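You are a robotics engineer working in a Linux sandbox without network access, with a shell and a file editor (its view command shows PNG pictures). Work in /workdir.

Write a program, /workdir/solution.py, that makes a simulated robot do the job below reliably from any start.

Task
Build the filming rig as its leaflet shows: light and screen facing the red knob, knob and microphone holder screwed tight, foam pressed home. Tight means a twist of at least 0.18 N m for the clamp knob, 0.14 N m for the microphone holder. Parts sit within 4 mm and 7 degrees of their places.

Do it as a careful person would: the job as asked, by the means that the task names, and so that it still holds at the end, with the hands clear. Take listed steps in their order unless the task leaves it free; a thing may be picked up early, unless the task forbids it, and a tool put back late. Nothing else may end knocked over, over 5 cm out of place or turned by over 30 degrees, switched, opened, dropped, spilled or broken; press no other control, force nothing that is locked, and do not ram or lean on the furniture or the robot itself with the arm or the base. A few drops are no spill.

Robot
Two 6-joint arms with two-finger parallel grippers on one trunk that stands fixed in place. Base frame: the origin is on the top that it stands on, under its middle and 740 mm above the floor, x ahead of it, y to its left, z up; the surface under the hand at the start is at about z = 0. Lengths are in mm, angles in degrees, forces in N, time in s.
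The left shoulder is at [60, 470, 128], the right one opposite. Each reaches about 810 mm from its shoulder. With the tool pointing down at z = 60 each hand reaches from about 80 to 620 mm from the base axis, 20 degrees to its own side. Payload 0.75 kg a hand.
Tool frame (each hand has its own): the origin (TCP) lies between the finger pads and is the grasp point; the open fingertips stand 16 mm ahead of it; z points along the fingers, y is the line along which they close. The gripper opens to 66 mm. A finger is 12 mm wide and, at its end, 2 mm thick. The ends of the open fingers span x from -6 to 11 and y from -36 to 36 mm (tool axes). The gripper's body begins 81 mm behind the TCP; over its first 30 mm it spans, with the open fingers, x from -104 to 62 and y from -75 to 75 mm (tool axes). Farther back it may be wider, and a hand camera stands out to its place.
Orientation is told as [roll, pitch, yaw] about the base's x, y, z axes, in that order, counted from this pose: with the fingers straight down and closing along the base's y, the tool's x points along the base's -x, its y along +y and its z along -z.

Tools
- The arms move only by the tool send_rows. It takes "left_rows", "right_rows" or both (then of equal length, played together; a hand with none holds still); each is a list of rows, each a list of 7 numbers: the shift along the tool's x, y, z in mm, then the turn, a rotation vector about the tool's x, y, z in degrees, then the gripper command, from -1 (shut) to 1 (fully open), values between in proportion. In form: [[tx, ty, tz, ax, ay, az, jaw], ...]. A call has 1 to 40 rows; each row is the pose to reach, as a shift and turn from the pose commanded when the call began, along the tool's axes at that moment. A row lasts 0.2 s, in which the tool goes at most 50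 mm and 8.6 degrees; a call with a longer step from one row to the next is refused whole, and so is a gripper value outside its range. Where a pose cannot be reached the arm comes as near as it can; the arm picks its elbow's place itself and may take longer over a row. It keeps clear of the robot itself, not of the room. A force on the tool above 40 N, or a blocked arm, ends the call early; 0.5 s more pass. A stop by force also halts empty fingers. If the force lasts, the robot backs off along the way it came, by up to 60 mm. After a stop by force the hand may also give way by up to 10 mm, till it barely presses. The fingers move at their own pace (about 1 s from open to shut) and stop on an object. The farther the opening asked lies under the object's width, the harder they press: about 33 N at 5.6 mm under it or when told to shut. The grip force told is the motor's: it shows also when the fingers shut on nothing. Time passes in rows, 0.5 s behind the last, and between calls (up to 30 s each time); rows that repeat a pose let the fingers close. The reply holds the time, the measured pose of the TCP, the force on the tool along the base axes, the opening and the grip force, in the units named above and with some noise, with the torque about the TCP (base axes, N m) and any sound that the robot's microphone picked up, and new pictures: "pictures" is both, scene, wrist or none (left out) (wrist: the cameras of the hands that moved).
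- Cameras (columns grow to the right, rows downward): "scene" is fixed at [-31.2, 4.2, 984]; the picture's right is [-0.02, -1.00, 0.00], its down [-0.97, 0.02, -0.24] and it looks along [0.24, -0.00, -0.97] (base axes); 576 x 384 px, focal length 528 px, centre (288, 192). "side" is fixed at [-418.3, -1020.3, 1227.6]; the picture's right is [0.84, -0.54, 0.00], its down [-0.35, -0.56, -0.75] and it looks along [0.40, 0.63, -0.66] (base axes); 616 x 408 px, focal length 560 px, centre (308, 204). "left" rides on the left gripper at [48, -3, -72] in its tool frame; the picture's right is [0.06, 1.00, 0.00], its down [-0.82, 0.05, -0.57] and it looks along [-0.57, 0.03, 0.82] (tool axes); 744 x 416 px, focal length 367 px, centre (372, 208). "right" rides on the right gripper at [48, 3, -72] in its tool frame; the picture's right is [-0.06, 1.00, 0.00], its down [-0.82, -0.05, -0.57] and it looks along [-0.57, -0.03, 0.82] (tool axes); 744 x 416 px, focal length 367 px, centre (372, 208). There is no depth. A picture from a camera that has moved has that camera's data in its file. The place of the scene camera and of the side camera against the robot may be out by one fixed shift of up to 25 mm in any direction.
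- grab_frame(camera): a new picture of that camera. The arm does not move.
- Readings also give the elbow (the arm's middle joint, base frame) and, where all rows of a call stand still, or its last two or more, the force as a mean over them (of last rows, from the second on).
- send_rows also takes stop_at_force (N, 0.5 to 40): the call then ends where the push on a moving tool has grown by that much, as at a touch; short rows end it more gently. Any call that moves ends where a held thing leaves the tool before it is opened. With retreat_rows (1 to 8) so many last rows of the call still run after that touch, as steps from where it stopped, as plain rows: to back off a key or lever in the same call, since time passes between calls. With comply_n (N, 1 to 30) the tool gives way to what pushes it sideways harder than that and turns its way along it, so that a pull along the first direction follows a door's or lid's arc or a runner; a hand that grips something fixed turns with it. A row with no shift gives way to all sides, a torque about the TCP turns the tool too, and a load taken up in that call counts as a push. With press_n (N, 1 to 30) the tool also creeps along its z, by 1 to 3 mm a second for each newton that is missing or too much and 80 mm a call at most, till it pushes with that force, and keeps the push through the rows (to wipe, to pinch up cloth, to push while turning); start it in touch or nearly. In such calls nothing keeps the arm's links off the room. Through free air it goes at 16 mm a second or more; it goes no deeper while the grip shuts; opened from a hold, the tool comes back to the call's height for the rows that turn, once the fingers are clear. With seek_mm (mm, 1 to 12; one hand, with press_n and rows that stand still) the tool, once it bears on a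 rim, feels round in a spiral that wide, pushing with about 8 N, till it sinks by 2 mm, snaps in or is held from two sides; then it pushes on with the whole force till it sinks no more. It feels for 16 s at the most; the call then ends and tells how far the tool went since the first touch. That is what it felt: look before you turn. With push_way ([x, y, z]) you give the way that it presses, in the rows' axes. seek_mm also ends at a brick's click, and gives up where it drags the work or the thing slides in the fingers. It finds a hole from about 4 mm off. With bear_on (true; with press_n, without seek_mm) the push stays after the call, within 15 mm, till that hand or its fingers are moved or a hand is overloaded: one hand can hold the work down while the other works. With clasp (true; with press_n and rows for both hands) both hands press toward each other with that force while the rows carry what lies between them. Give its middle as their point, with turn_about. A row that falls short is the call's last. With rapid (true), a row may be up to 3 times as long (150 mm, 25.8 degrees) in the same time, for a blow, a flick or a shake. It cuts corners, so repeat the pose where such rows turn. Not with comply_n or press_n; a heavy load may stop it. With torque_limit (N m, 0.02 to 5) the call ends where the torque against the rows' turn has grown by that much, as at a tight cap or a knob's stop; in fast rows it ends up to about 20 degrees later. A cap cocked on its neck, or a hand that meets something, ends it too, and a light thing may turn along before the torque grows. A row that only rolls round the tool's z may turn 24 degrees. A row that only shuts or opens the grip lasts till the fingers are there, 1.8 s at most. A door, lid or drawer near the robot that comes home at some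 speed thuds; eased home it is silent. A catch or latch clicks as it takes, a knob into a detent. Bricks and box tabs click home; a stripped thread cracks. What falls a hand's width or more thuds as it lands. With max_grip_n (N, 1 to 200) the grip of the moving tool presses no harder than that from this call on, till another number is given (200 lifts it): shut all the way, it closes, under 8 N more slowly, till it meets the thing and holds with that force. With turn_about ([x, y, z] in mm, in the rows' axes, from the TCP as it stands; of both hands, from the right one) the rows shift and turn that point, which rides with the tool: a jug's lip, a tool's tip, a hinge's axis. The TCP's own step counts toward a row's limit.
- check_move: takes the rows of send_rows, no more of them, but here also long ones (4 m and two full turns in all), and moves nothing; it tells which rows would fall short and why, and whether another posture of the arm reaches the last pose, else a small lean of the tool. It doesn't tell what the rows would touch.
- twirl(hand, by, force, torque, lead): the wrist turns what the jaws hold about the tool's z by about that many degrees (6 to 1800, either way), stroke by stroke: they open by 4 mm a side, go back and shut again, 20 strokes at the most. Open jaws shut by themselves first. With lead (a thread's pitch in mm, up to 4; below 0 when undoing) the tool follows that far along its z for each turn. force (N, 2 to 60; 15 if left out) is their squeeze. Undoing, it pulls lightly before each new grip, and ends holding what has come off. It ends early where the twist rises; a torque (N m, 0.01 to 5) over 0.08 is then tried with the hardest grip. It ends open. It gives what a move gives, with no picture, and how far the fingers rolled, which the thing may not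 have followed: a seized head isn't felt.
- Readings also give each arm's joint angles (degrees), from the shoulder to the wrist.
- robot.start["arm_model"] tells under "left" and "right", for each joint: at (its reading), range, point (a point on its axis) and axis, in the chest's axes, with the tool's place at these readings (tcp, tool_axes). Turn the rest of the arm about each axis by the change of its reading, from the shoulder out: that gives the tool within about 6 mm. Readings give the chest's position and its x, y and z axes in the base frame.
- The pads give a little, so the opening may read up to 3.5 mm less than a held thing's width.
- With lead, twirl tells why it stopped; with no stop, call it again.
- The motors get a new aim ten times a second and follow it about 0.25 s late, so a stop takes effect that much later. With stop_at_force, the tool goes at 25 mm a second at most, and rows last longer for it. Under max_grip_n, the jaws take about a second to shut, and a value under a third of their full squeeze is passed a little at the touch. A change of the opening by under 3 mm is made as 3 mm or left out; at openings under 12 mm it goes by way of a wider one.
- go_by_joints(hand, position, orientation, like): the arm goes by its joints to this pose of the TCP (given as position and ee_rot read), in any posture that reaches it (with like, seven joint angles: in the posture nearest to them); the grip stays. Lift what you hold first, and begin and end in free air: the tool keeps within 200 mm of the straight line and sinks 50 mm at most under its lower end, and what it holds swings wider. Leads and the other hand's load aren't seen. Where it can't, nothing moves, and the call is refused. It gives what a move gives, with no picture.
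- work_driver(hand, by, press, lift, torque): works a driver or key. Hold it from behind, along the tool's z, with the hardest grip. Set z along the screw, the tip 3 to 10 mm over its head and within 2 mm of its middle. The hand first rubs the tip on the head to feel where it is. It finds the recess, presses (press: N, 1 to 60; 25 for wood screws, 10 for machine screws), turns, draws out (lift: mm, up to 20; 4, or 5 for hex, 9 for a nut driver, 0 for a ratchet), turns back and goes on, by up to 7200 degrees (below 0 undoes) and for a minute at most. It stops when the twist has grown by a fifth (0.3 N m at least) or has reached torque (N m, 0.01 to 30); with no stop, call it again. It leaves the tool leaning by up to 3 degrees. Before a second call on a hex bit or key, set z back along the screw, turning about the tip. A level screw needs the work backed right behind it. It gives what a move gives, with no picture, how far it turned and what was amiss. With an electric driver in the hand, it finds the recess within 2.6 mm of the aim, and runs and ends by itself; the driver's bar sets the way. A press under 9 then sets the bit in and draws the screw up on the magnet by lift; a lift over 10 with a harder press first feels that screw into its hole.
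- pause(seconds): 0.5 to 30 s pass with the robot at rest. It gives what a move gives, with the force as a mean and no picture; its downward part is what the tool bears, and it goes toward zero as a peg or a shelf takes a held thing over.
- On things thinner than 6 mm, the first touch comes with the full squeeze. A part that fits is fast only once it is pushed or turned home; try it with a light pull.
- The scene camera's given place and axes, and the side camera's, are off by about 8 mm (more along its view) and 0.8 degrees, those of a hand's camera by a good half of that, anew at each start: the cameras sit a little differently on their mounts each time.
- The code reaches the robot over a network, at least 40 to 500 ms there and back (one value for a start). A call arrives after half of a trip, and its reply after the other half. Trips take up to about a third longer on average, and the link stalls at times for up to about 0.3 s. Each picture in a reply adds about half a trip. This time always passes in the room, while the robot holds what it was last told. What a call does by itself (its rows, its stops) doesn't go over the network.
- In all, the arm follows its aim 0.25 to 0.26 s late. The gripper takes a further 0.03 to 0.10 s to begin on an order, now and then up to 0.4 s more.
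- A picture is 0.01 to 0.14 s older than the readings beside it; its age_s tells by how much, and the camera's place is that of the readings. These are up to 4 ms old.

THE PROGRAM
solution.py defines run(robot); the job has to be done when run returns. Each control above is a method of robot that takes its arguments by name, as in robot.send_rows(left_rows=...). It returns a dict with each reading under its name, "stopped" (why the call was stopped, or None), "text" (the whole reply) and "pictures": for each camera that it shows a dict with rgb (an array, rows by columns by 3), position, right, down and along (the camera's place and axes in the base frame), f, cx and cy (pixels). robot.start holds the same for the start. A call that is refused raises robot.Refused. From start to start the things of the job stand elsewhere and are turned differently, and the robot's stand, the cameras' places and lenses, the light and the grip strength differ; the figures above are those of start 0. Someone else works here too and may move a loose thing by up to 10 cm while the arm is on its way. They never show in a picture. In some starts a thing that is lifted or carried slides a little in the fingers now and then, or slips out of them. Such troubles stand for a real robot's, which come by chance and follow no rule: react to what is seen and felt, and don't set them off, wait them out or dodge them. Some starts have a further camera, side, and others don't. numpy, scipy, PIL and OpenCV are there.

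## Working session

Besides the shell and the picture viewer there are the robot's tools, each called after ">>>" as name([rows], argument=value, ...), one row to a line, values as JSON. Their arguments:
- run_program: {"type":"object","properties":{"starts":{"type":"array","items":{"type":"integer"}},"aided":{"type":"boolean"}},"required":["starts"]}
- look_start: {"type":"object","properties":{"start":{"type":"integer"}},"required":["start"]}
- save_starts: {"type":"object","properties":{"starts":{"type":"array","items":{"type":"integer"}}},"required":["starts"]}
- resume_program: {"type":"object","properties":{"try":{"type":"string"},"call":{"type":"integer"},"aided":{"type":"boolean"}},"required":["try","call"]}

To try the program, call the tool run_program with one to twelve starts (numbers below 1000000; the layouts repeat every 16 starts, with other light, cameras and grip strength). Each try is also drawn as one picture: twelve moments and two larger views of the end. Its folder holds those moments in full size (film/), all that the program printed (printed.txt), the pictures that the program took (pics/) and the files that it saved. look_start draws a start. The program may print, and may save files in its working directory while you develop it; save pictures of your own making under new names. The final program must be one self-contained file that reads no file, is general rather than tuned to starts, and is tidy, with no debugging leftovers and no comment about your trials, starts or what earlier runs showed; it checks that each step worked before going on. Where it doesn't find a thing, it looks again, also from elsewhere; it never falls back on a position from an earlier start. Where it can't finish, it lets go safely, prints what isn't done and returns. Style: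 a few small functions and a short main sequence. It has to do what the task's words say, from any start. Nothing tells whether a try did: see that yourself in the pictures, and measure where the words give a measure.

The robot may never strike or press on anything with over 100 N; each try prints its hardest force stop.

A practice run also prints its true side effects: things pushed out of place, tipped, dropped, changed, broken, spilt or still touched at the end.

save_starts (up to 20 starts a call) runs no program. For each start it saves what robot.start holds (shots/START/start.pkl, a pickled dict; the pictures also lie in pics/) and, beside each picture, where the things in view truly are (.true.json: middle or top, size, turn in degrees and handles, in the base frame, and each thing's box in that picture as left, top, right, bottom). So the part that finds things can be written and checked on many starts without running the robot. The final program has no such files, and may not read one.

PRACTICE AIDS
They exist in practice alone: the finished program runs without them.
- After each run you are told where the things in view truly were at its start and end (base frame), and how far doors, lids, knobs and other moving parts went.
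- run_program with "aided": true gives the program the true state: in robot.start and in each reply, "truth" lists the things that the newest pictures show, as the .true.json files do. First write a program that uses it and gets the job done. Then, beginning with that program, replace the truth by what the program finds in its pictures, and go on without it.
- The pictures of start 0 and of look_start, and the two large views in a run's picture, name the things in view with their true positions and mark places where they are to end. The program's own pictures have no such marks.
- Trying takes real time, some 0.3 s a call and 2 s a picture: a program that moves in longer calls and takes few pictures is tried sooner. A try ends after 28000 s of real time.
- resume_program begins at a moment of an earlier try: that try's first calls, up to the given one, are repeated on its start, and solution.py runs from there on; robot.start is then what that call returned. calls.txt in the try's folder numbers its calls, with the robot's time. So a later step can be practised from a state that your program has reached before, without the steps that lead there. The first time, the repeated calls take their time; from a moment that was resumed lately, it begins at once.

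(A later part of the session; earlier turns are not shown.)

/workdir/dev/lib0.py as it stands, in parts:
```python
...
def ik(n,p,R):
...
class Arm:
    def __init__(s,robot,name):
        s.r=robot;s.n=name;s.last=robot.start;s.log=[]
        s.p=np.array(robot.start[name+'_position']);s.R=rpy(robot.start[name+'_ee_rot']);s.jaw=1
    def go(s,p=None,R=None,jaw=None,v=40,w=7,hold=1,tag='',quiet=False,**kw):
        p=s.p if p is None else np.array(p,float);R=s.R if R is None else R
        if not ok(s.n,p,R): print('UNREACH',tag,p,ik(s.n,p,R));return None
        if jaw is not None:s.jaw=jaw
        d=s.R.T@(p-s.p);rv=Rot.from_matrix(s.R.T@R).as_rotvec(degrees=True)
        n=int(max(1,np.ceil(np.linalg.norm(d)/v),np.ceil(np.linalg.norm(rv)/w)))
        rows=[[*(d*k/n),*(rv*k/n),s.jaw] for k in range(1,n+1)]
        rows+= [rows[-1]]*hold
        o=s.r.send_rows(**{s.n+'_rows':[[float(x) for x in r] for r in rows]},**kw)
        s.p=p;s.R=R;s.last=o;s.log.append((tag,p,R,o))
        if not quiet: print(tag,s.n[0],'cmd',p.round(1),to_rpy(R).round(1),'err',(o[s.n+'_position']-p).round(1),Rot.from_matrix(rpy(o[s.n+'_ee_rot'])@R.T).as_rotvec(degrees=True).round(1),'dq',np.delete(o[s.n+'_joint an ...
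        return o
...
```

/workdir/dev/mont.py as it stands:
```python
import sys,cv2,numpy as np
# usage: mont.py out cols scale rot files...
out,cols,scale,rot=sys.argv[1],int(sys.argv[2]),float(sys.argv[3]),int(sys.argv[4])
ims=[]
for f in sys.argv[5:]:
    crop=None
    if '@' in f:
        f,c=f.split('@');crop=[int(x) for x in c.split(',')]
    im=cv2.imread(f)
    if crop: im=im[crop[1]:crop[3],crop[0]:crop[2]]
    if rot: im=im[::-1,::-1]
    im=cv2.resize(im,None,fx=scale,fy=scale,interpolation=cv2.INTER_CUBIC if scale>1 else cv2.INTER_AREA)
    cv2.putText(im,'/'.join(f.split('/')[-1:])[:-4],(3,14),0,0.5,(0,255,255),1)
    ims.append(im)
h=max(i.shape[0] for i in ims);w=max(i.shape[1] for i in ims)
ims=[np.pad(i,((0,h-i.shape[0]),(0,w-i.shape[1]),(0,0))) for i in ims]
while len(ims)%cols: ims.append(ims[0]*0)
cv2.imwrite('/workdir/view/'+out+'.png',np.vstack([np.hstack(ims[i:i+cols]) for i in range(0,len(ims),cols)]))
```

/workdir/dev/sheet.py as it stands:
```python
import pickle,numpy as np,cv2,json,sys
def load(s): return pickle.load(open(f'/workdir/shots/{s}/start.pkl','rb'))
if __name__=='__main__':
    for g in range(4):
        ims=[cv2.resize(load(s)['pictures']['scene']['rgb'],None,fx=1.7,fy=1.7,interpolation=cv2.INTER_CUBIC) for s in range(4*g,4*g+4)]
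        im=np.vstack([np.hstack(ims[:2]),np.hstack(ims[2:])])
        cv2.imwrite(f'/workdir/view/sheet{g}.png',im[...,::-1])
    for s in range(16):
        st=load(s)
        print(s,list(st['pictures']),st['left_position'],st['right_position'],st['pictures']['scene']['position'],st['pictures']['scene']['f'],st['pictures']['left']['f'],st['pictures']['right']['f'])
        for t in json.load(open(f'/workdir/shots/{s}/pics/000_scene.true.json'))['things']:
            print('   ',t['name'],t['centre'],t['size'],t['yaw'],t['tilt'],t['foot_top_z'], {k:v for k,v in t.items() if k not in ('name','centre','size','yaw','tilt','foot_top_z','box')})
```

View /workdir/view/m.png

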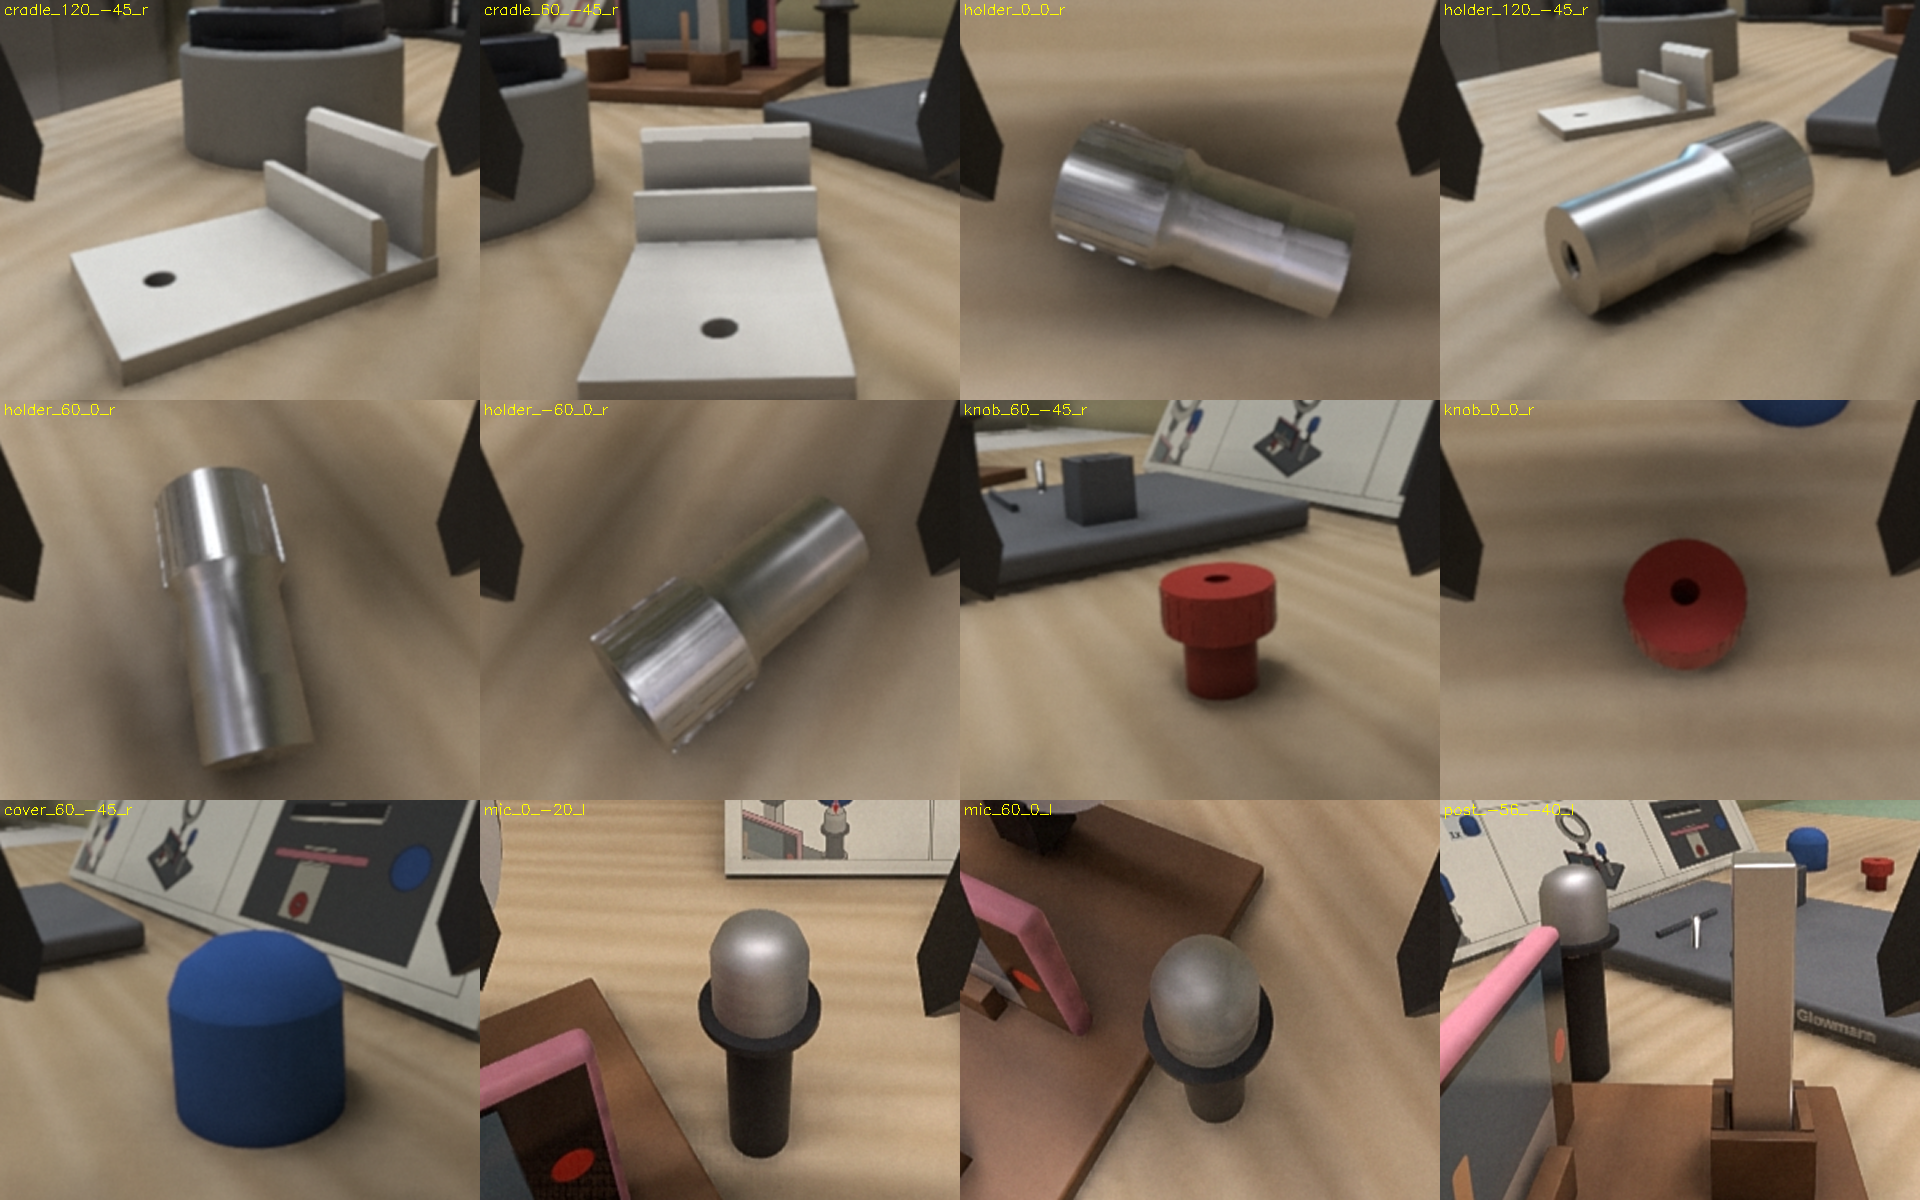

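View /workdir/view/m2.png

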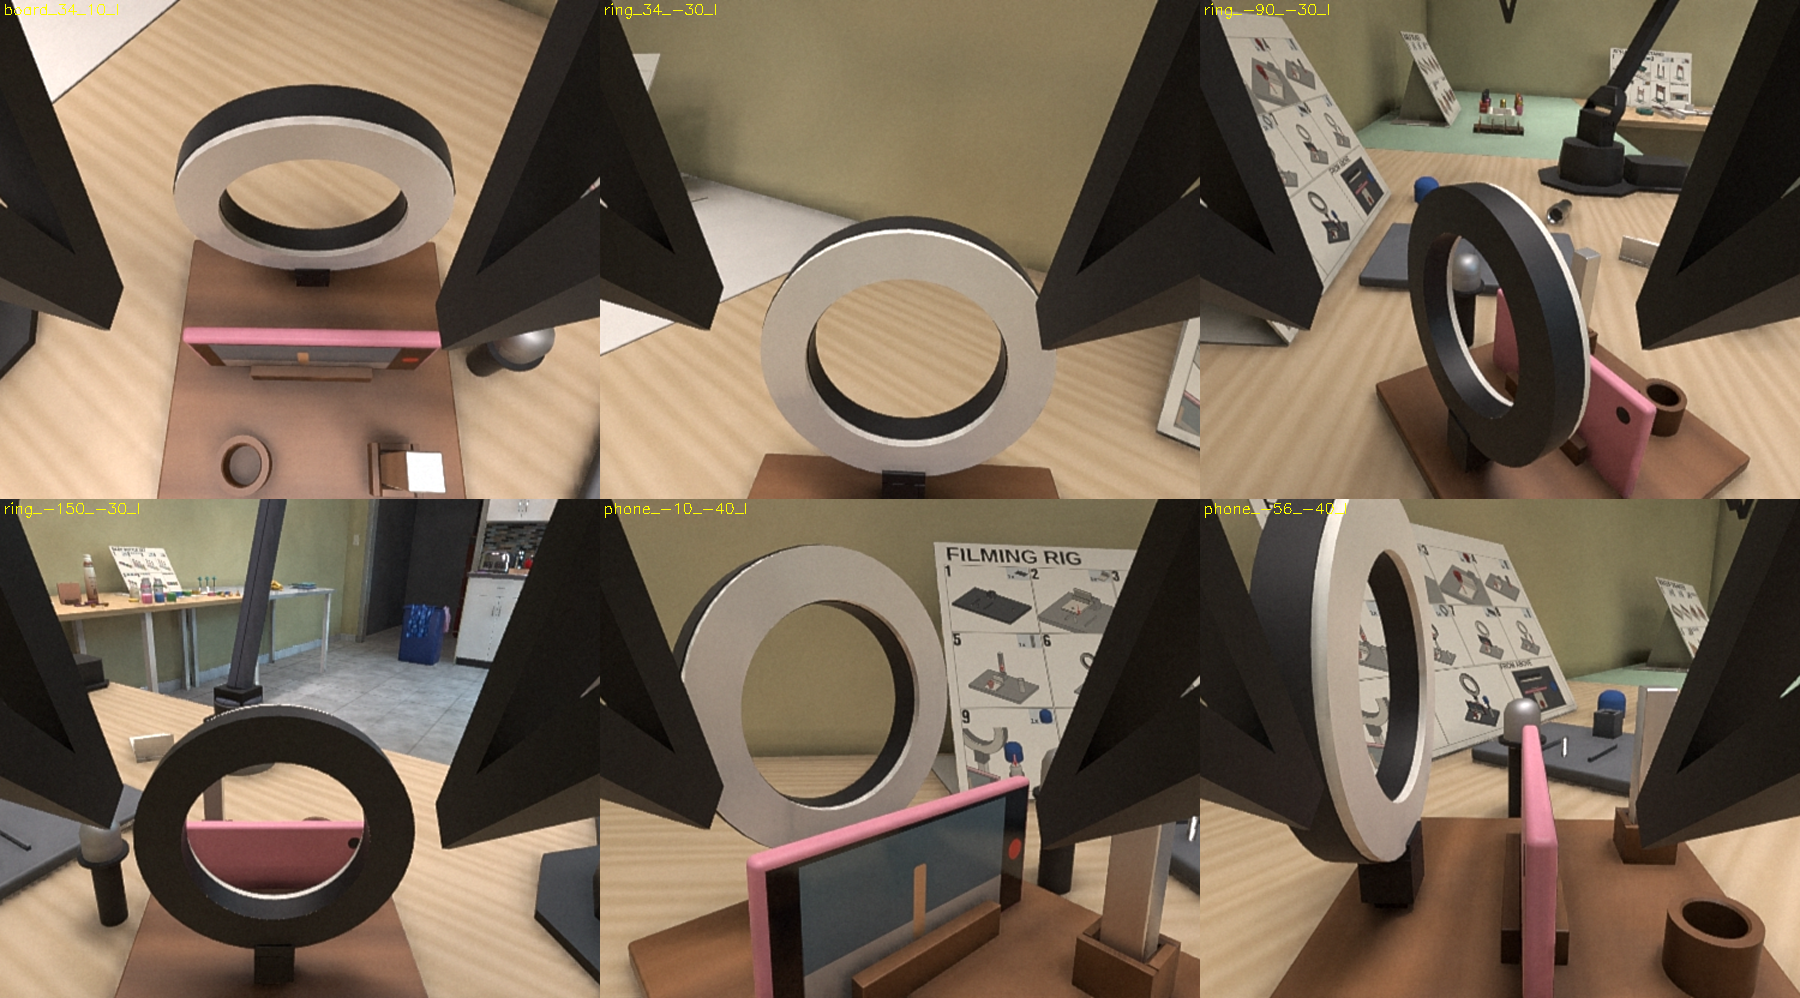

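```bash
cd /workdir
cat > /tmp/a.py <<'E'
import sys;sys.path.insert(0,'dev')
from sheet import load
import cv2,numpy as np
out=[]
for n in ('left','right'):
    im=np.zeros((416,744,3),np.uint8)
    for s in range(16):
        g=load(s)['pictures'][n]['rgb'].max(2)
        m=(cv2.GaussianBlur(g,(0,0),1)<62).astype(np.uint8)
        m=cv2.morphologyEx(m,cv2.MORPH_OPEN,np.ones((3,3)))
        cs,_=cv2.findContours(m,cv2.RETR_LIST,cv2.CHAIN_APPROX_NONE)
        col=cv2.cvtColor(np.uint8([[[s*11,255,255]]]),cv2.COLOR_HSV2BGR)[0,0].tolist()
        cv2.drawContours(im,[c for c in cs if len(c)>300],-1,col,1)
    out.append(im)
ims=[cv2.imread(f'data/r3/{f}.png') for f in ('jaw1_l','jaw0_l','knob_0_0_r','jaw-0.5_l')]
ims=[(255*np.clip(i/110.,0,1)**0.8).astype(np.uint8) for i in ims]
cv2.imwrite('view/m.png',np.vstack([np.hstack(out),np.hstack(ims[:2]),np.hstack(ims[2:])]))
E
python3 /tmp/a.py
```

```text
(no output)
```

View /workdir/view/m.png

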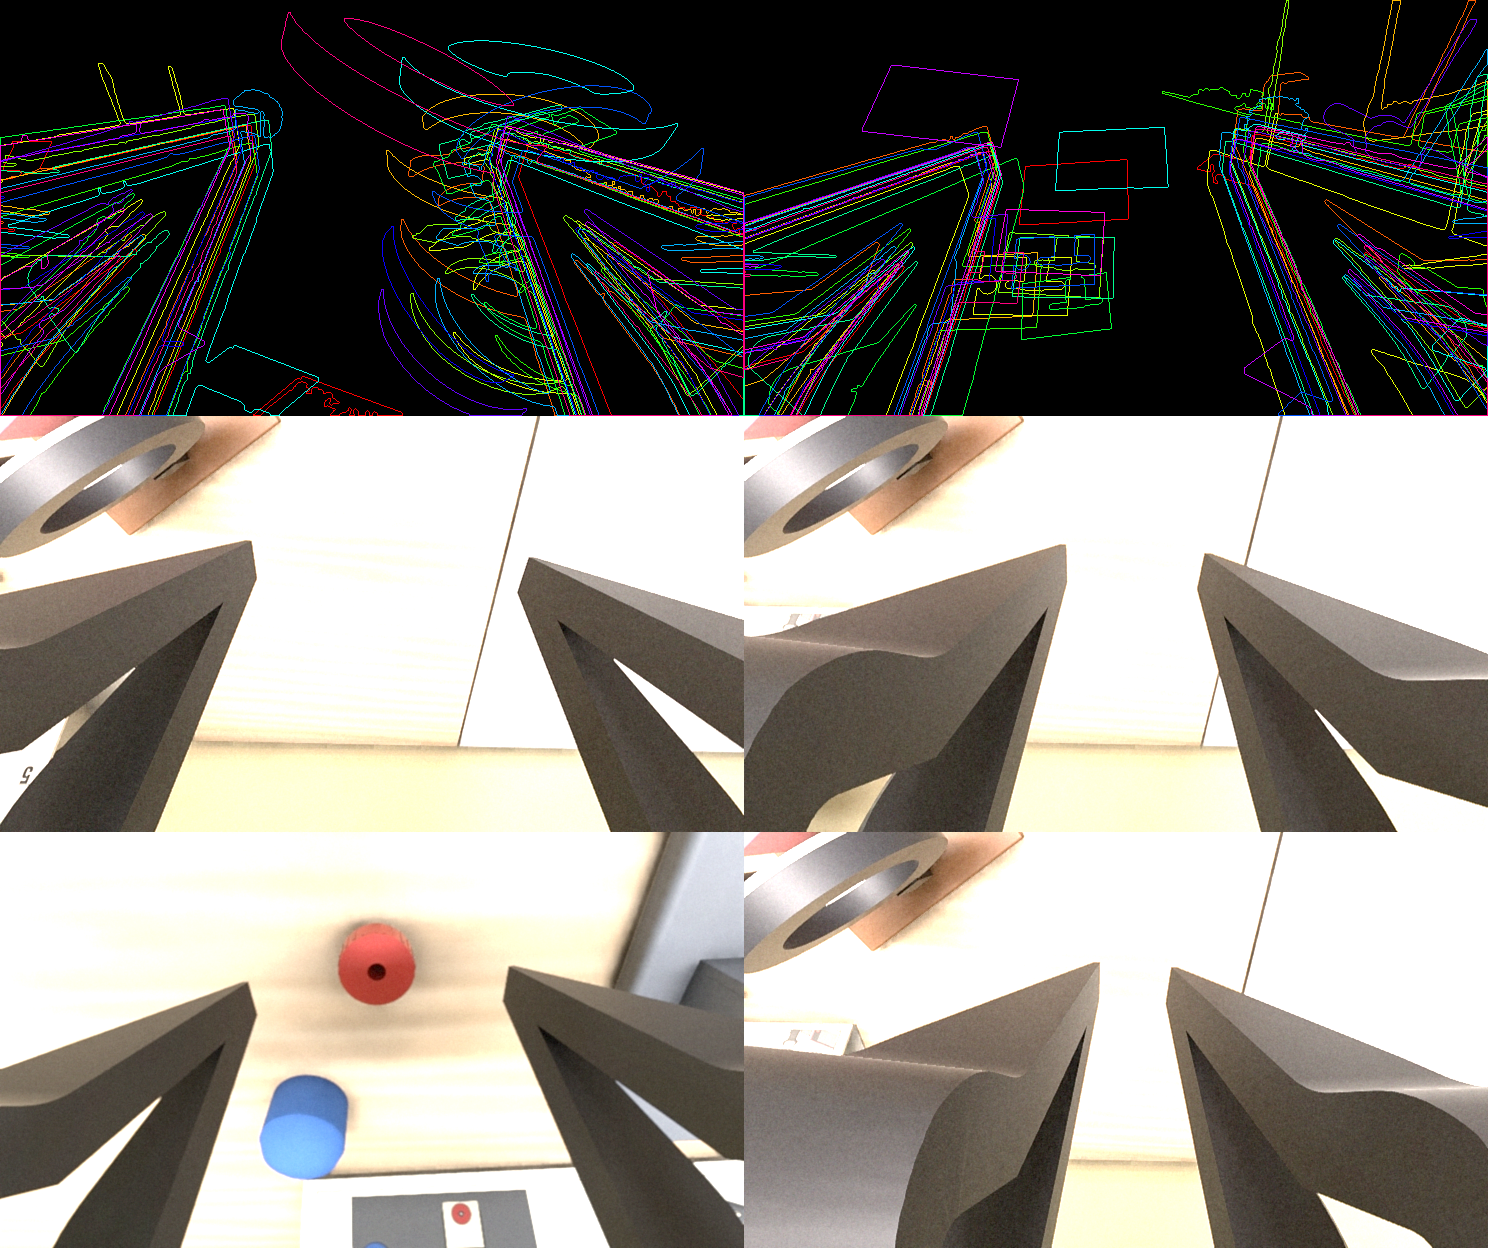

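```bash
mkdir -p /workdir/src; cd /workdir; cat > src/a_geometry.py <<'E'
"""Builds the filming rig: cradle, knob, holder, post, ring light, phone, microphone, foam.

Lengths are in mm and angles in degrees; a pose is a 4 x 4 matrix. The edges of simple solid models are
fitted to the pictures, and one Kalman filter keeps the poses of the parts and the errors of arms and cameras.
"""
import itertools

import cv2
import numpy as np
from scipy.spatial.transform import Rotation

X, Y, Z = np.eye(3)
norm = np.linalg.norm


# ---------------------------------------------------------------- poses

def unit(v):
    return v / np.maximum(norm(v, axis=-1, keepdims=True), 1e-9)


def shift(x, y=None, z=None):
    T = np.eye(4)
    T[:3, 3] = x if y is None else (x, y, z)
    return T


def turn(vector):
    T = np.eye(4)
    T[:3, :3] = cv2.Rodrigues(np.radians(vector))[0]
    return T


def twist(v):
    """The pose given by three shifts and a rotation vector."""
    T = turn(v[3:])
    T[:3, 3] = v[:3]
    return T


def rotvec(T):
    return Rotation.from_matrix(T[..., :3, :3]).as_rotvec(degrees=True)


def untwist(T):
    return np.concatenate([T[..., :3, 3], rotvec(T)], -1)


def inv(T):
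    out = np.eye(4)
    out[:3, :3] = T[:3, :3].T
    out[:3, 3] = -T[:3, 3] @ T[:3, :3]
    return out


def apply(T, points):
    return np.asarray(points, float) @ T[:3, :3].T + T[:3, 3]


def wrap(angle, period=360):
    return (angle + period / 2) % period - period / 2


def heading(v):
    return np.degrees(np.arctan2(v[1], v[0]))


def angle_between(a, b):
    return np.degrees(np.arccos(np.clip(unit(a) @ unit(b), -1, 1)))


def aligning(a, b):
    """The shortest turn that takes direction a to direction b."""
    return turn(unit(np.cross(a, b)) * angle_between(a, b))


# ---------------------------------------------------------------- solids

def slab(origin, way, low, high):
    """Where rays enter and leave the space between two planes."""
    way = np.where(np.abs(way) < 1e-9, 1e-9, way)
    a, b = (low - origin) / way, (high - origin) / way
    return np.minimum(a, b), np.maximum(a, b)


def barrel(origin, way, radius):
    """Where rays enter and leave an endless cylinder about z."""
    a = (way[:, :2] ** 2).sum(1) + 1e-12
    b = (origin[:, :2] * way[:, :2]).sum(1)
    disc = b * b - a * ((origin[:, :2] ** 2).sum(1) - radius ** 2)
    root = np.sqrt(np.maximum(disc, 0))
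    return np.where(disc > 0, (-b - root) / a, 9.0), np.where(disc > 0, (root - b) / a, -9.0)


def along(a, b, step):
    """Points on a straight edge, with its direction."""
    n = int(np.clip(norm(b - a) / step + 0.37, 1, 150))
    return a + np.outer((np.arange(n) + 0.5) / n, b - a), np.tile(unit(b - a), (n, 1))


class Box:
    """A block with rounded or sharp edges, perhaps with a square hole down through it."""

    def __init__(self, x, y, z, rounding=0.0, wall=0.0):
        self.low, self.high = np.array([x, y, z], float).T
        self.rounding, self.wall = rounding, wall
        self.middle = (self.low + self.high) / 2

    def edges(self, eye, step):
        """Yields points, directions and the way out of the outline (zero on creases)."""
        ends = self.low + self.rounding, self.high - self.rounding
        for k, si, sj in itertools.product(range(3), (0, 1), (0, 1)):
            i, j = (k + 1) % 3, (k + 2) % 3
            a, b = ends[0].copy(), ends[1].copy()
            a[i] = b[i] = ends[si][i]
            a[j] = b[j] = ends[sj][j]
            facing = int((eye[i] > a[i]) == si) + int((eye[j] > a[j]) == sj)
            if facing == 1 or (facing == 2 and not self.rounding):
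                points, ways = along(a, b, step)
                out = unit(np.cross(b - a, a - eye))
                out *= np.sign(out @ (a - self.middle)) * (facing == 1)
                yield points + out * self.rounding, ways, np.tile(out, (len(points), 1))
        if self.wall:
            (x0, y0), (x1, y1) = self.low[:2] + self.wall, self.high[:2] - self.wall
            mouth = np.array([[x, y, self.high[2]] for x, y in ((x0, y0), (x1, y0), (x1, y1), (x0, y1))])
            for a, b in zip(mouth, np.roll(mouth, 1, 0)):
                points, ways = along(a, b, step)
                yield points, ways, 0 * ways

    def hides(self, points, eye, skin):
        grow = skin - 0.45 * self.rounding
        near, far = slab(points, eye - points, self.low - grow, self.high + grow)
        return np.maximum(near.max(1), 0) < np.minimum(far.min(1), 1)

    def distance(self, points):
        d = np.abs(points - self.middle) - (self.high - self.low) / 2
        return norm(np.maximum(d, 0), axis=1) + np.minimum(d.max(1), 0)


class Round:
    """A solid of revolution, given as (radius, height) pairs; rims lists the circles that show as edges."""

    def __init__(self, profile, rims=None, bore=0.0, frame=np.eye(4)):
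        self.profile = np.array(profile, float)
        self.rims = profile if rims is None else rims
        self.bore, self.frame, self.local = bore, frame, inv(frame)
        self.middle = apply(frame, Z * self.profile[:, 1].mean())

    def edges(self, eye, step):
        eye, R = apply(self.local, eye), self.frame[:3, :3]
        for radius, z in self.rims:
            a = np.linspace(0, 2 * np.pi, int(np.clip(6.3 * radius / step + 0.37, 8, 160)), endpoint=False)
            spokes = np.c_[np.cos(a), np.sin(a), 0 * a]
            points, ways = spokes * radius + Z * z, np.cross(Z, spokes)
            out = unit(np.cross(ways, points - eye))
            behind = [self.pierced(points + s * 0.7 * out, eye, 0.0, -1) for s in (-1, 1)]
            out *= (behind[0] * 1.0 - behind[1])[:, None]
            yield apply(self.frame, points), ways @ R.T, out @ R.T
        for (r0, z0), (r1, z1) in zip(self.profile, self.profile[1:]):
            slope = (r1 - r0) / (z1 - z0)
            cosine = (r0 + slope * (eye[2] - z0)) / (norm(eye[:2]) + 1e-9)
            for side in (-1, 1) if abs(cosine) < 1 else ():
                a = np.arctan2(eye[1], eye[0]) + side * np.arccos(cosine)
                spoke = np.array([np.cos(a), np.sin(a), 0])
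                points, ways = along(spoke * r0 + Z * z0, spoke * r1 + Z * z1, step)
                yield apply(self.frame, points), ways @ R.T, np.tile(R @ unit(spoke - slope * Z), (len(ways), 1))

    def pierced(self, points, eye, skin, start):
        way, hit = eye - points, np.zeros(len(points), bool)
        for (r0, z0), (r1, z1) in zip(self.profile, self.profile[1:]):
            near, far = slab(points[:, 2], way[:, 2], z0 - skin, z1 + skin)
            a, b = barrel(points, way, min(r0, r1) + skin)
            near, far = np.maximum(np.maximum(near, a), start), np.minimum(np.minimum(far, b), 1)
            through = False
            if self.bore:
                a, b = barrel(points, way, self.bore - skin)
                through = (a <= near) & (far <= b)
            hit |= (near < far) & ~np.asarray(through)
        return hit

    def hides(self, points, eye, skin):
        return self.pierced(apply(self.local, points), apply(self.local, eye), skin, 0)

    def distance(self, points):
        p = apply(self.local, points)
        z0, z1 = self.profile[[0, -1], 1]
        d = np.c_[norm(p[:, :2], axis=1) - self.profile[:, 0].max(), np.abs(p[:, 2] - (z0 + z1) / 2) - (z1 - z0) / 2]
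        return norm(np.maximum(d, 0), axis=1) + np.minimum(d.max(1), 0)


class Dome(Round):
    """The upper half of a squashed ball."""

    def __init__(self, radius, foot, top):
        a = np.radians([0, 25, 45, 65, 88])
        super().__init__(np.c_[radius * np.cos(a), foot + (top - foot) * np.sin(a)], [])
        self.scale, self.foot = np.array([radius, radius, top - foot]), Z * foot

    def edges(self, eye, step):
        e = (eye - self.foot) / self.scale
        u = unit(np.cross(e, [0.3, 0.2, 1.0]))
        v = unit(np.cross(e, u))
        a = np.linspace(0, 2 * np.pi, int(np.clip(6 * self.scale[0] / step + 0.37, 8, 160)), endpoint=False)[:, None]
        ball = e / (e @ e) + np.sqrt(max(1 - 1 / (e @ e), 0)) * (u * np.cos(a) + v * np.sin(a))
        up = ball[:, 2] > 0
        ways = unit((v * np.cos(a) - u * np.sin(a)) * self.scale)
        yield (ball * self.scale + self.foot)[up], ways[up], unit(ball / self.scale)[up]


E
cat > dev/fit0.py <<'E'
# offline geometry / camera bundle adjustment
import sys,pickle,json;sys.path[:0]=['/workdir/src','/workdir/dev']
from a_geometry import *
from lib0 import rpy,fk,ik
G=dict(bh=14,br=1.5,sx=-35,sy=45,sw=12.5,sh=44,swall=2.5,kx=-35,ky=-54,kr=3,kh=31,mx=90,my=0,mr=3,mh=23,rx0=26,rx1=29,ry0=-57,ry1=3,rh=17,
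  dh=12,dr=1.,px=50,py=-65,pw=8,pt=107,psw=12,psh=32,hy=0,hr=3,ht=82,hw=4.5,hl=72,gy=65,gz=116,gr=73,gi=48,g0=-11,g1=9,gs=12,gs0=18,cx=-40,cy=-60,cr=14,ci=10,ch=32,lx=35,ly0=5.5,ly1=10.5,lh=24,gw=-8,
  Bx=272,By=-69,Ba=179,Dx=208,Dy=191,Da=-56,fl=366.7,fr=366.7,kl=0,kr_=0,cxl=372,cyl=208,cxr=372,cyr=208)
def sq(c,w): return (c-w,c+w)
def models(g):
    class A:pass
    a=A();a.__dict__.update(g)
    base=[Box((-125,125),(-80,80),(0,a.bh),a.br),Box(sq(a.sx,a.sw),sq(a.sy,a.sw),(a.bh,a.sh),wall=a.swall),
      Round([(a.kr,a.bh),(a.kr,a.kh)],frame=shift(a.kx,a.ky,0)),Round([(a.mr,a.bh),(a.mr,a.mh)],frame=shift(a.mx,a.my,0)),
      Box((a.kx+a.rx0,a.kx+a.rx1),(a.ry0,a.ry1),(a.bh,a.rh)),Box((a.kx-a.rx1,a.kx-a.rx0),(a.ry0,a.ry1),(a.bh,a.rh))]
    F=shift(0,a.gy,a.gz)@turn(X*-90)
    board=[Box((-95,95),(-95,95),(0,a.dh),a.dr),Box(sq(a.px,a.pw),sq(a.py,a.pw),(a.dh,a.pt)),Box(sq(a.px,a.psw),sq(a.py,a.psw),(a.dh,a.psh)),
      Box(sq(0,a.hl),sq(a.hy,a.hw),(a.dh,a.ht),a.hr),Round([(a.gr,a.g0),(a.gr,a.g1)],[(a.gr,a.g0),(a.gr,a.g1),(a.gi,a.g0),(a.gi,a.g1),(a.gr,a.gw),(a.gi,a.gw)],a.gi,F),
      Box(sq(0,a.gs),sq(a.gy,a.gs),(a.gs0,46)),Round([(a.cr,a.dh),(a.cr,a.ch)],[(a.cr,a.dh),(a.cr,a.ch),(a.ci,a.ch)],frame=shift(a.cx,a.cy,0)),
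      Box(sq(0,a.lx),(a.ly0,a.ly1),(a.dh,a.lh)),Box(sq(0,a.lx),(-a.ly1,-a.ly0),(a.dh,a.lh))]
    return [(base,shift(a.Bx,a.By,0)@turn(Z*a.Ba)),(board,shift(a.Dx,a.Dy,0)@turn(Z*a.Da))]
def campose(c):
    T=np.eye(4);T[:3,:3]=Rotation.from_matrix(np.array([c['right'],c['down'],c['along']]).T).as_matrix();T[:3,3]=c['position'];return T
def sample(ms,C,f,C0=None,px=5):
    C0=C if C0 is None else C0
    P,D,O,I=[],[],[],[]
    for mi,(sol,T) in enumerate(ms):
        eye=apply(inv(T),C[:3,3])
        for si,s in enumerate(sol):
            step=round(max(norm(eye-s.middle),60)/20)*20/f*px
            for p,d,o in s.edges(eye,step):
                P.append(apply(T,p));D.append(d@T[:3,:3].T);O.append(o@T[:3,:3].T);I+=[mi*100+si]*len(p)
    return np.vstack(P),np.vstack(D),np.vstack(O),np.array(I)
def proj(P,C,K):
    q=apply(inv(C),P);xy=q[:,:2]/np.maximum(q[:,2:],1)
    return xy*(1+K[1]*np.minimum((xy**2).sum(1,keepdims=True),2))*K[0]+[K[2]-0.5,K[3]-0.5],q[:,2]
def visible(ms,P,C):
    v=np.ones(len(P),bool)
    for sol,T in ms:
        p,e=apply(inv(T),P),apply(inv(T),C[:3,3])
        for s in sol: v&=~s.hides(p,e,-0.15)
    return v
def search(img,uv,n,R):
    t=np.c_[-n[:,1],n[:,0]];s=np.arange(-R-1,R+1.1,0.5)
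    pr=0
    for k in (-1.5,0,1.5):
        q=(uv[:,None]+n[:,None]*s[None,:,None]+t[:,None]*k).astype(np.float32)
        pr=pr+cv2.remap(img,q[...,0],q[...,1],cv2.INTER_LINEAR,borderMode=cv2.BORDER_REPLICATE)/3
    g=norm(pr[:,2:]-pr[:,:-2],axis=2);lev=norm(pr[:,1:-1],axis=2);s=s[1:-1]
    pk=(g[:,1:-1]>=g[:,:-2])&(g[:,1:-1]>g[:,2:])
    off=s[1:-1]+0.25*(g[:,:-2]-g[:,2:])/np.minimum(g[:,:-2]-2*g[:,1:-1]+g[:,2:],-1e-6)
    st=g[:,1:-1]/(lev[:,1:-1]*0.03+2)
    sc=pk*np.minimum(st,4)**1.5*(st>0.6)*np.exp(-0.5*(s[1:-1]/(R*0.5))**2)
    j=sc.argmax(1);i=np.arange(len(uv))
    return np.where(sc[i,j]>0,off[i,j],0),np.where(sc[i,j]>0,np.minimum(st[i,j]/2,1),0)
def corr(v,ms,K,R):
    P,D,O,I=sample(ms,v['C'],K[0]);uv,z=proj(P,v['C'],K);h,w=v['img'].shape[:2]
    ok=(z>20)&(uv[:,0]>4)&(uv[:,0]<w-5)&(uv[:,1]>4)&(uv[:,1]<h-5)
    ok[ok]=v['mask'][uv[ok,1].astype(int),uv[ok,0].astype(int)]==0
    ok[ok]=visible(ms,P[ok],v['C'])
    if ok.sum()<5: return None
    t=unit(proj(P+D*0.1,v['C'],K)[0]-uv)[ok];n=np.c_[t[:,1],-t[:,0]];uv=uv[ok]
    d,wt=search(v['img'],uv,n,R)
    return dict(ok=ok,P=P[ok],n=n,uv=uv,tg=(uv*n).sum(1)+d,w=wt,d=d,I=I[ok])
def coarse(v,ms,K,S=45):
    im=cv2.GaussianBlur(v['img'],(0,0),1.5);im=np.log(im+15)
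    gx,gy=cv2.Sobel(im,-1,1,0).sum(2),cv2.Sobel(im,-1,0,1).sum(2);m=gx*gx+gy*gy+0.6
    A,B=[np.pad(cv2.GaussianBlur(x*(v['mask']==0),(0,0),2.0),S+2) for x in((gx*gx-gy*gy)/m,2*gx*gy/m)]
    best=(-1e9,)
    C=v['C']
    for roll in (-4.5,-3,-1.5,0,1.5,3,4.5):
      for dz in (-8,0,8):
        v['C']=C@turn(Z*roll)@shift(0,0,dz);c=corr(v,ms,K,2)
        if c is None: continue
        sc=np.zeros((2*S+1,2*S+1))
        for (x,y),n in zip(np.round(c['uv']).astype(int)+2,c['n']):
            sc+=A[y:y+2*S+1,x:x+2*S+1]*(n[0]**2-n[1]**2)+B[y:y+2*S+1,x:x+2*S+1]*2*n[0]*n[1]
        j,i=np.unravel_index(sc.argmax(),sc.shape)
        if sc.max()>best[0]: best=(sc.max(),v['C']@turn(np.degrees([(j-S)/K[0],-(i-S)/K[0],0])*0.9))
    v['C']=best[1] if len(best)>1 else C
def jac(c,C,K):
    r=(proj(c['P'],C,K)[0]*c['n']).sum(1)
    return c['tg']-r,np.array([((proj(c['P'],C@twist(e*1e-3),K)[0]*c['n']).sum(1)-r)/1e-3 for e in np.eye(6)]).T
def fitcam(v,ms,K,Rs=(12,10,8,6,5,4,3,3)):
    for R in Rs:
        c=corr(v,ms,K,R)
        if c is None: return
        for it in range(3):
            r,J=jac(c,v['C'],K);w=c['w']/(1+(r/(R/4))**2)**2
            v['C']=v['C']@twist(np.linalg.solve(J.T@(J*w[:,None])+np.diag([.3]*3+[3]*3),J.T@(w*r)))
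    v['c']=c;v['q']=((np.abs(r)<1)&(c['w']>0)).mean();v['n']=len(r);v['H']=J.T@(J*w[:,None])
def draw(v,sc=1):
    im=cv2.resize(np.clip(v['img']*1.2,0,255).astype(np.uint8)[...,::-1],None,fx=sc,fy=sc,interpolation=cv2.INTER_CUBIC);c=v.get('c')
    if c:
      for uv,d,w in zip(c['uv'],c['d'],c['w']):
        cv2.circle(im,tuple(np.round(((uv+.5)*sc-.5)*16).astype(int)),14,(0,255,0) if abs(d)<1 and w>0 else (0,0,255),-1,cv2.LINE_AA,4)
    cv2.putText(im,v['tag'],(3,14),0,0.5,(0,255,255),1)
    return im
def loadviews(path):
    V=[]
    for n,lg in zip(('left','right'),pickle.load(open(path,'rb'))):
        vs=[dict(tag=t,arm=n,img=o['pictures'][n]['rgb'].astype(np.float32),C=campose(o['pictures'][n]),C0=campose(o['pictures'][n]),q7=np.array(o[n+'_joint angles']),qc=ik(n,p,R),gap=o[n+'_finger_gap'],F=o[n+'_contact_force']) for t,p,R,o in lg if n in o['pictures']]
        op=[v for v in vs if v['gap']>65]
        if not op: continue
        m=(np.percentile([v['img'].max(2) for v in op],75,axis=0)<75).astype(np.uint8)
        m=cv2.dilate(cv2.morphologyEx(m,cv2.MORPH_CLOSE,np.ones((5,5))),np.ones((13,13)))
        for v in op: v['mask']=m
        V+=op
    return V
def Kof(g,v): return (g['fl'],g['kl'],g['cxl'],g['cyl']) if v['arm']=='left' else (g['fr'],g['kr_'],g['cxr'],g['cyr'])
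def grid(ims,cols,out='m'):
    while len(ims)%cols: ims.append(ims[0]*0)
    cv2.imwrite(f'/workdir/view/{out}.png',np.vstack([np.hstack(ims[i:i+cols]) for i in range(0,len(ims),cols)]))
def ba(V,g,free,Rs,models=models,camprior=None):
    for R in Rs:
        ms=models(g);eps={k:(1e-4 if k in('kl','kr_') else 1e-3) for k in free};gs={k:{**g,k:g[k]+eps[k]} for k in free};mk={k:models(gs[k]) for k in free}
        nf=len(free);H=np.diag([1e3 if k in('kl','kr_') else .3 for k in free]+([.05]*3+[.5]*3 if camprior is None else camprior)*len(V));b=np.zeros(len(H));E=[]
        for vi,v in enumerate(V):
            K=Kof(g,v);c=corr(v,ms,K,R);v['c']=c;r,J=jac(c,v['C'],K);r0=c['tg']-r;Jg=np.zeros((len(r),nf))
            for j,k in enumerate(free):
                P=sample(mk[k],v['C'],K[0])[0]
                if len(P)==len(c['ok']): Jg[:,j]=((proj(P[c['ok']],v['C'],Kof(gs[k],v))[0]*c['n']).sum(1)-r0)/eps[k]
            w=c['w']/(1+(r/(R/3.5))**2)**2;A=np.c_[Jg,J];ix=np.r_[0:nf,nf+6*vi:nf+6*vi+6]
            H[np.ix_(ix,ix)]+=A.T@(A*w[:,None]);b[ix]+=A.T@(w*r);E+=list(r[c['w']>0])
        d=np.linalg.solve(H,b)
        for j,k in enumerate(free): g[k]+=d[j]
        for vi,v in enumerate(V): v['C']=v['C']@twist(d[nf+6*vi:nf+6*vi+6])
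        print(R,'med',np.median(np.abs(E)).round(3),end='; ',flush=True)
    sd=np.sqrt(np.diag(np.linalg.inv(H)))
    print();print(' '.join('%s=%.*f(%.2f)'%(k,4 if k in('kl','kr_') else 2,g[k],sd[j]) for j,k in enumerate(free)))
E
cat > /tmp/a.py <<'E'
import sys;sys.path.insert(0,'/workdir/dev')
from fit0 import *
V=[v for v in loadviews('runs/003_start0/log.pkl') if v['tag'].split('_')[0] in('base','board','ring','phone','post')]
ms=models(G)
for v in V:
    coarse(v,ms,Kof(G,v));fitcam(v,ms,Kof(G,v));print(v['tag'],v['n'],round(v['q'],2),untwist(inv(v['C0'])@v['C']).round(1))
pickle.dump(V,open('data/V3.pkl','wb'))
grid([cv2.resize(draw(v),None,fx=.62,fy=.62,interpolation=cv2.INTER_AREA) for v in V],4)
E
time python3 /tmp/a.py
```

```text
board_-150_10 961 0.61 [-4.9 -5.6  0.4  1.6 -3.1 -0.7]
ring_-150_-30 721 0.6 [-5.8 -3.3  2.1 -1.6 -2.1 -1.3]
board_-90_10 1011 0.61 [ 2.1 -3.   2.   3.5 -1.2  0.2]
ring_-90_-30 766 0.63 [-1.6 -0.1  5.4  0.9 -3.1 -0.5]
board_-30_10 901 0.61 [2.8 4.4 7.3 2.8 1.3 2.1]
ring_-30_-30 740 0.6 [ 3.8 -0.2 11.5  1.2  2.2  2.9]
board_34_10 920 0.61 [-4.6  4.  11.6 -1.   1.9  2.6]
ring_34_-30 466 0.48 [-4.8  1.4 13.5 -2.5  1.1  2.3]
board_90_10 783 0.63 [-8.  -0.3 11.8 -2.9 -0.7  1.8]
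post_-56_-40 639 0.65 [10.4 -0.5 11.9  1.6  1.9  3.2]
post_34_-10 881 0.59 [-4.5  4.1 14.4 -2.   1.2  2.4]
post_-100_-10 550 0.62 [ 2.1 -3.2  1.2  3.8 -1.1 -0.1]
phone_-10_-40 881 0.28 [-0.7 -1.9  9.1 -3.7  1.1 -4.5]
phone_-56_-40 1152 0.55 [ 7.3 -4.8  9.9  2.3  1.3  3.3]
phone_20_-25 823 0.4 [-5.1 -0.2 12.8 -2.4  1.4  3.2]
base_-90_0 344 0.63 [19.8 -3.   2.6 -0.7 -3.2 -0.7]
base_-30_0 368 0.68 [21.1  0.7  8.  -0.9 -4.8 -0.7]
base_-30_-25 391 0.62 [ 8.7 -3.   8.1 -1.7 -1.6 -0.7]
base_30_0 412 0.61 [-10.1   9.6   6.3   1.8   0.1  -0. ]
base_30_-25 458 0.58 [-9.6  6.3 10.4  1.2  0.7 -0.2]
base_90_0 744 0.61 [-5.9  2.6 -1.2  1.9 -0.4  0.3]
base_90_-25 899 0.59 [-6.8  0.3  1.4  1.6  0.8  0.6]
base_150_0 567 0.65 [-6.1 -3.1 -1.1  0.9  0.8  1.2]
base_150_-25 638 0.59 [-9.8 -4.5  1.2  0.6  1.7  1.6]
base_200_0 476 0.67 [ 0.8 -4.7 -1.  -0.   0.1  1.6]
real	0m32.178s
user	0m31.436s
sys	0m0.872s
```

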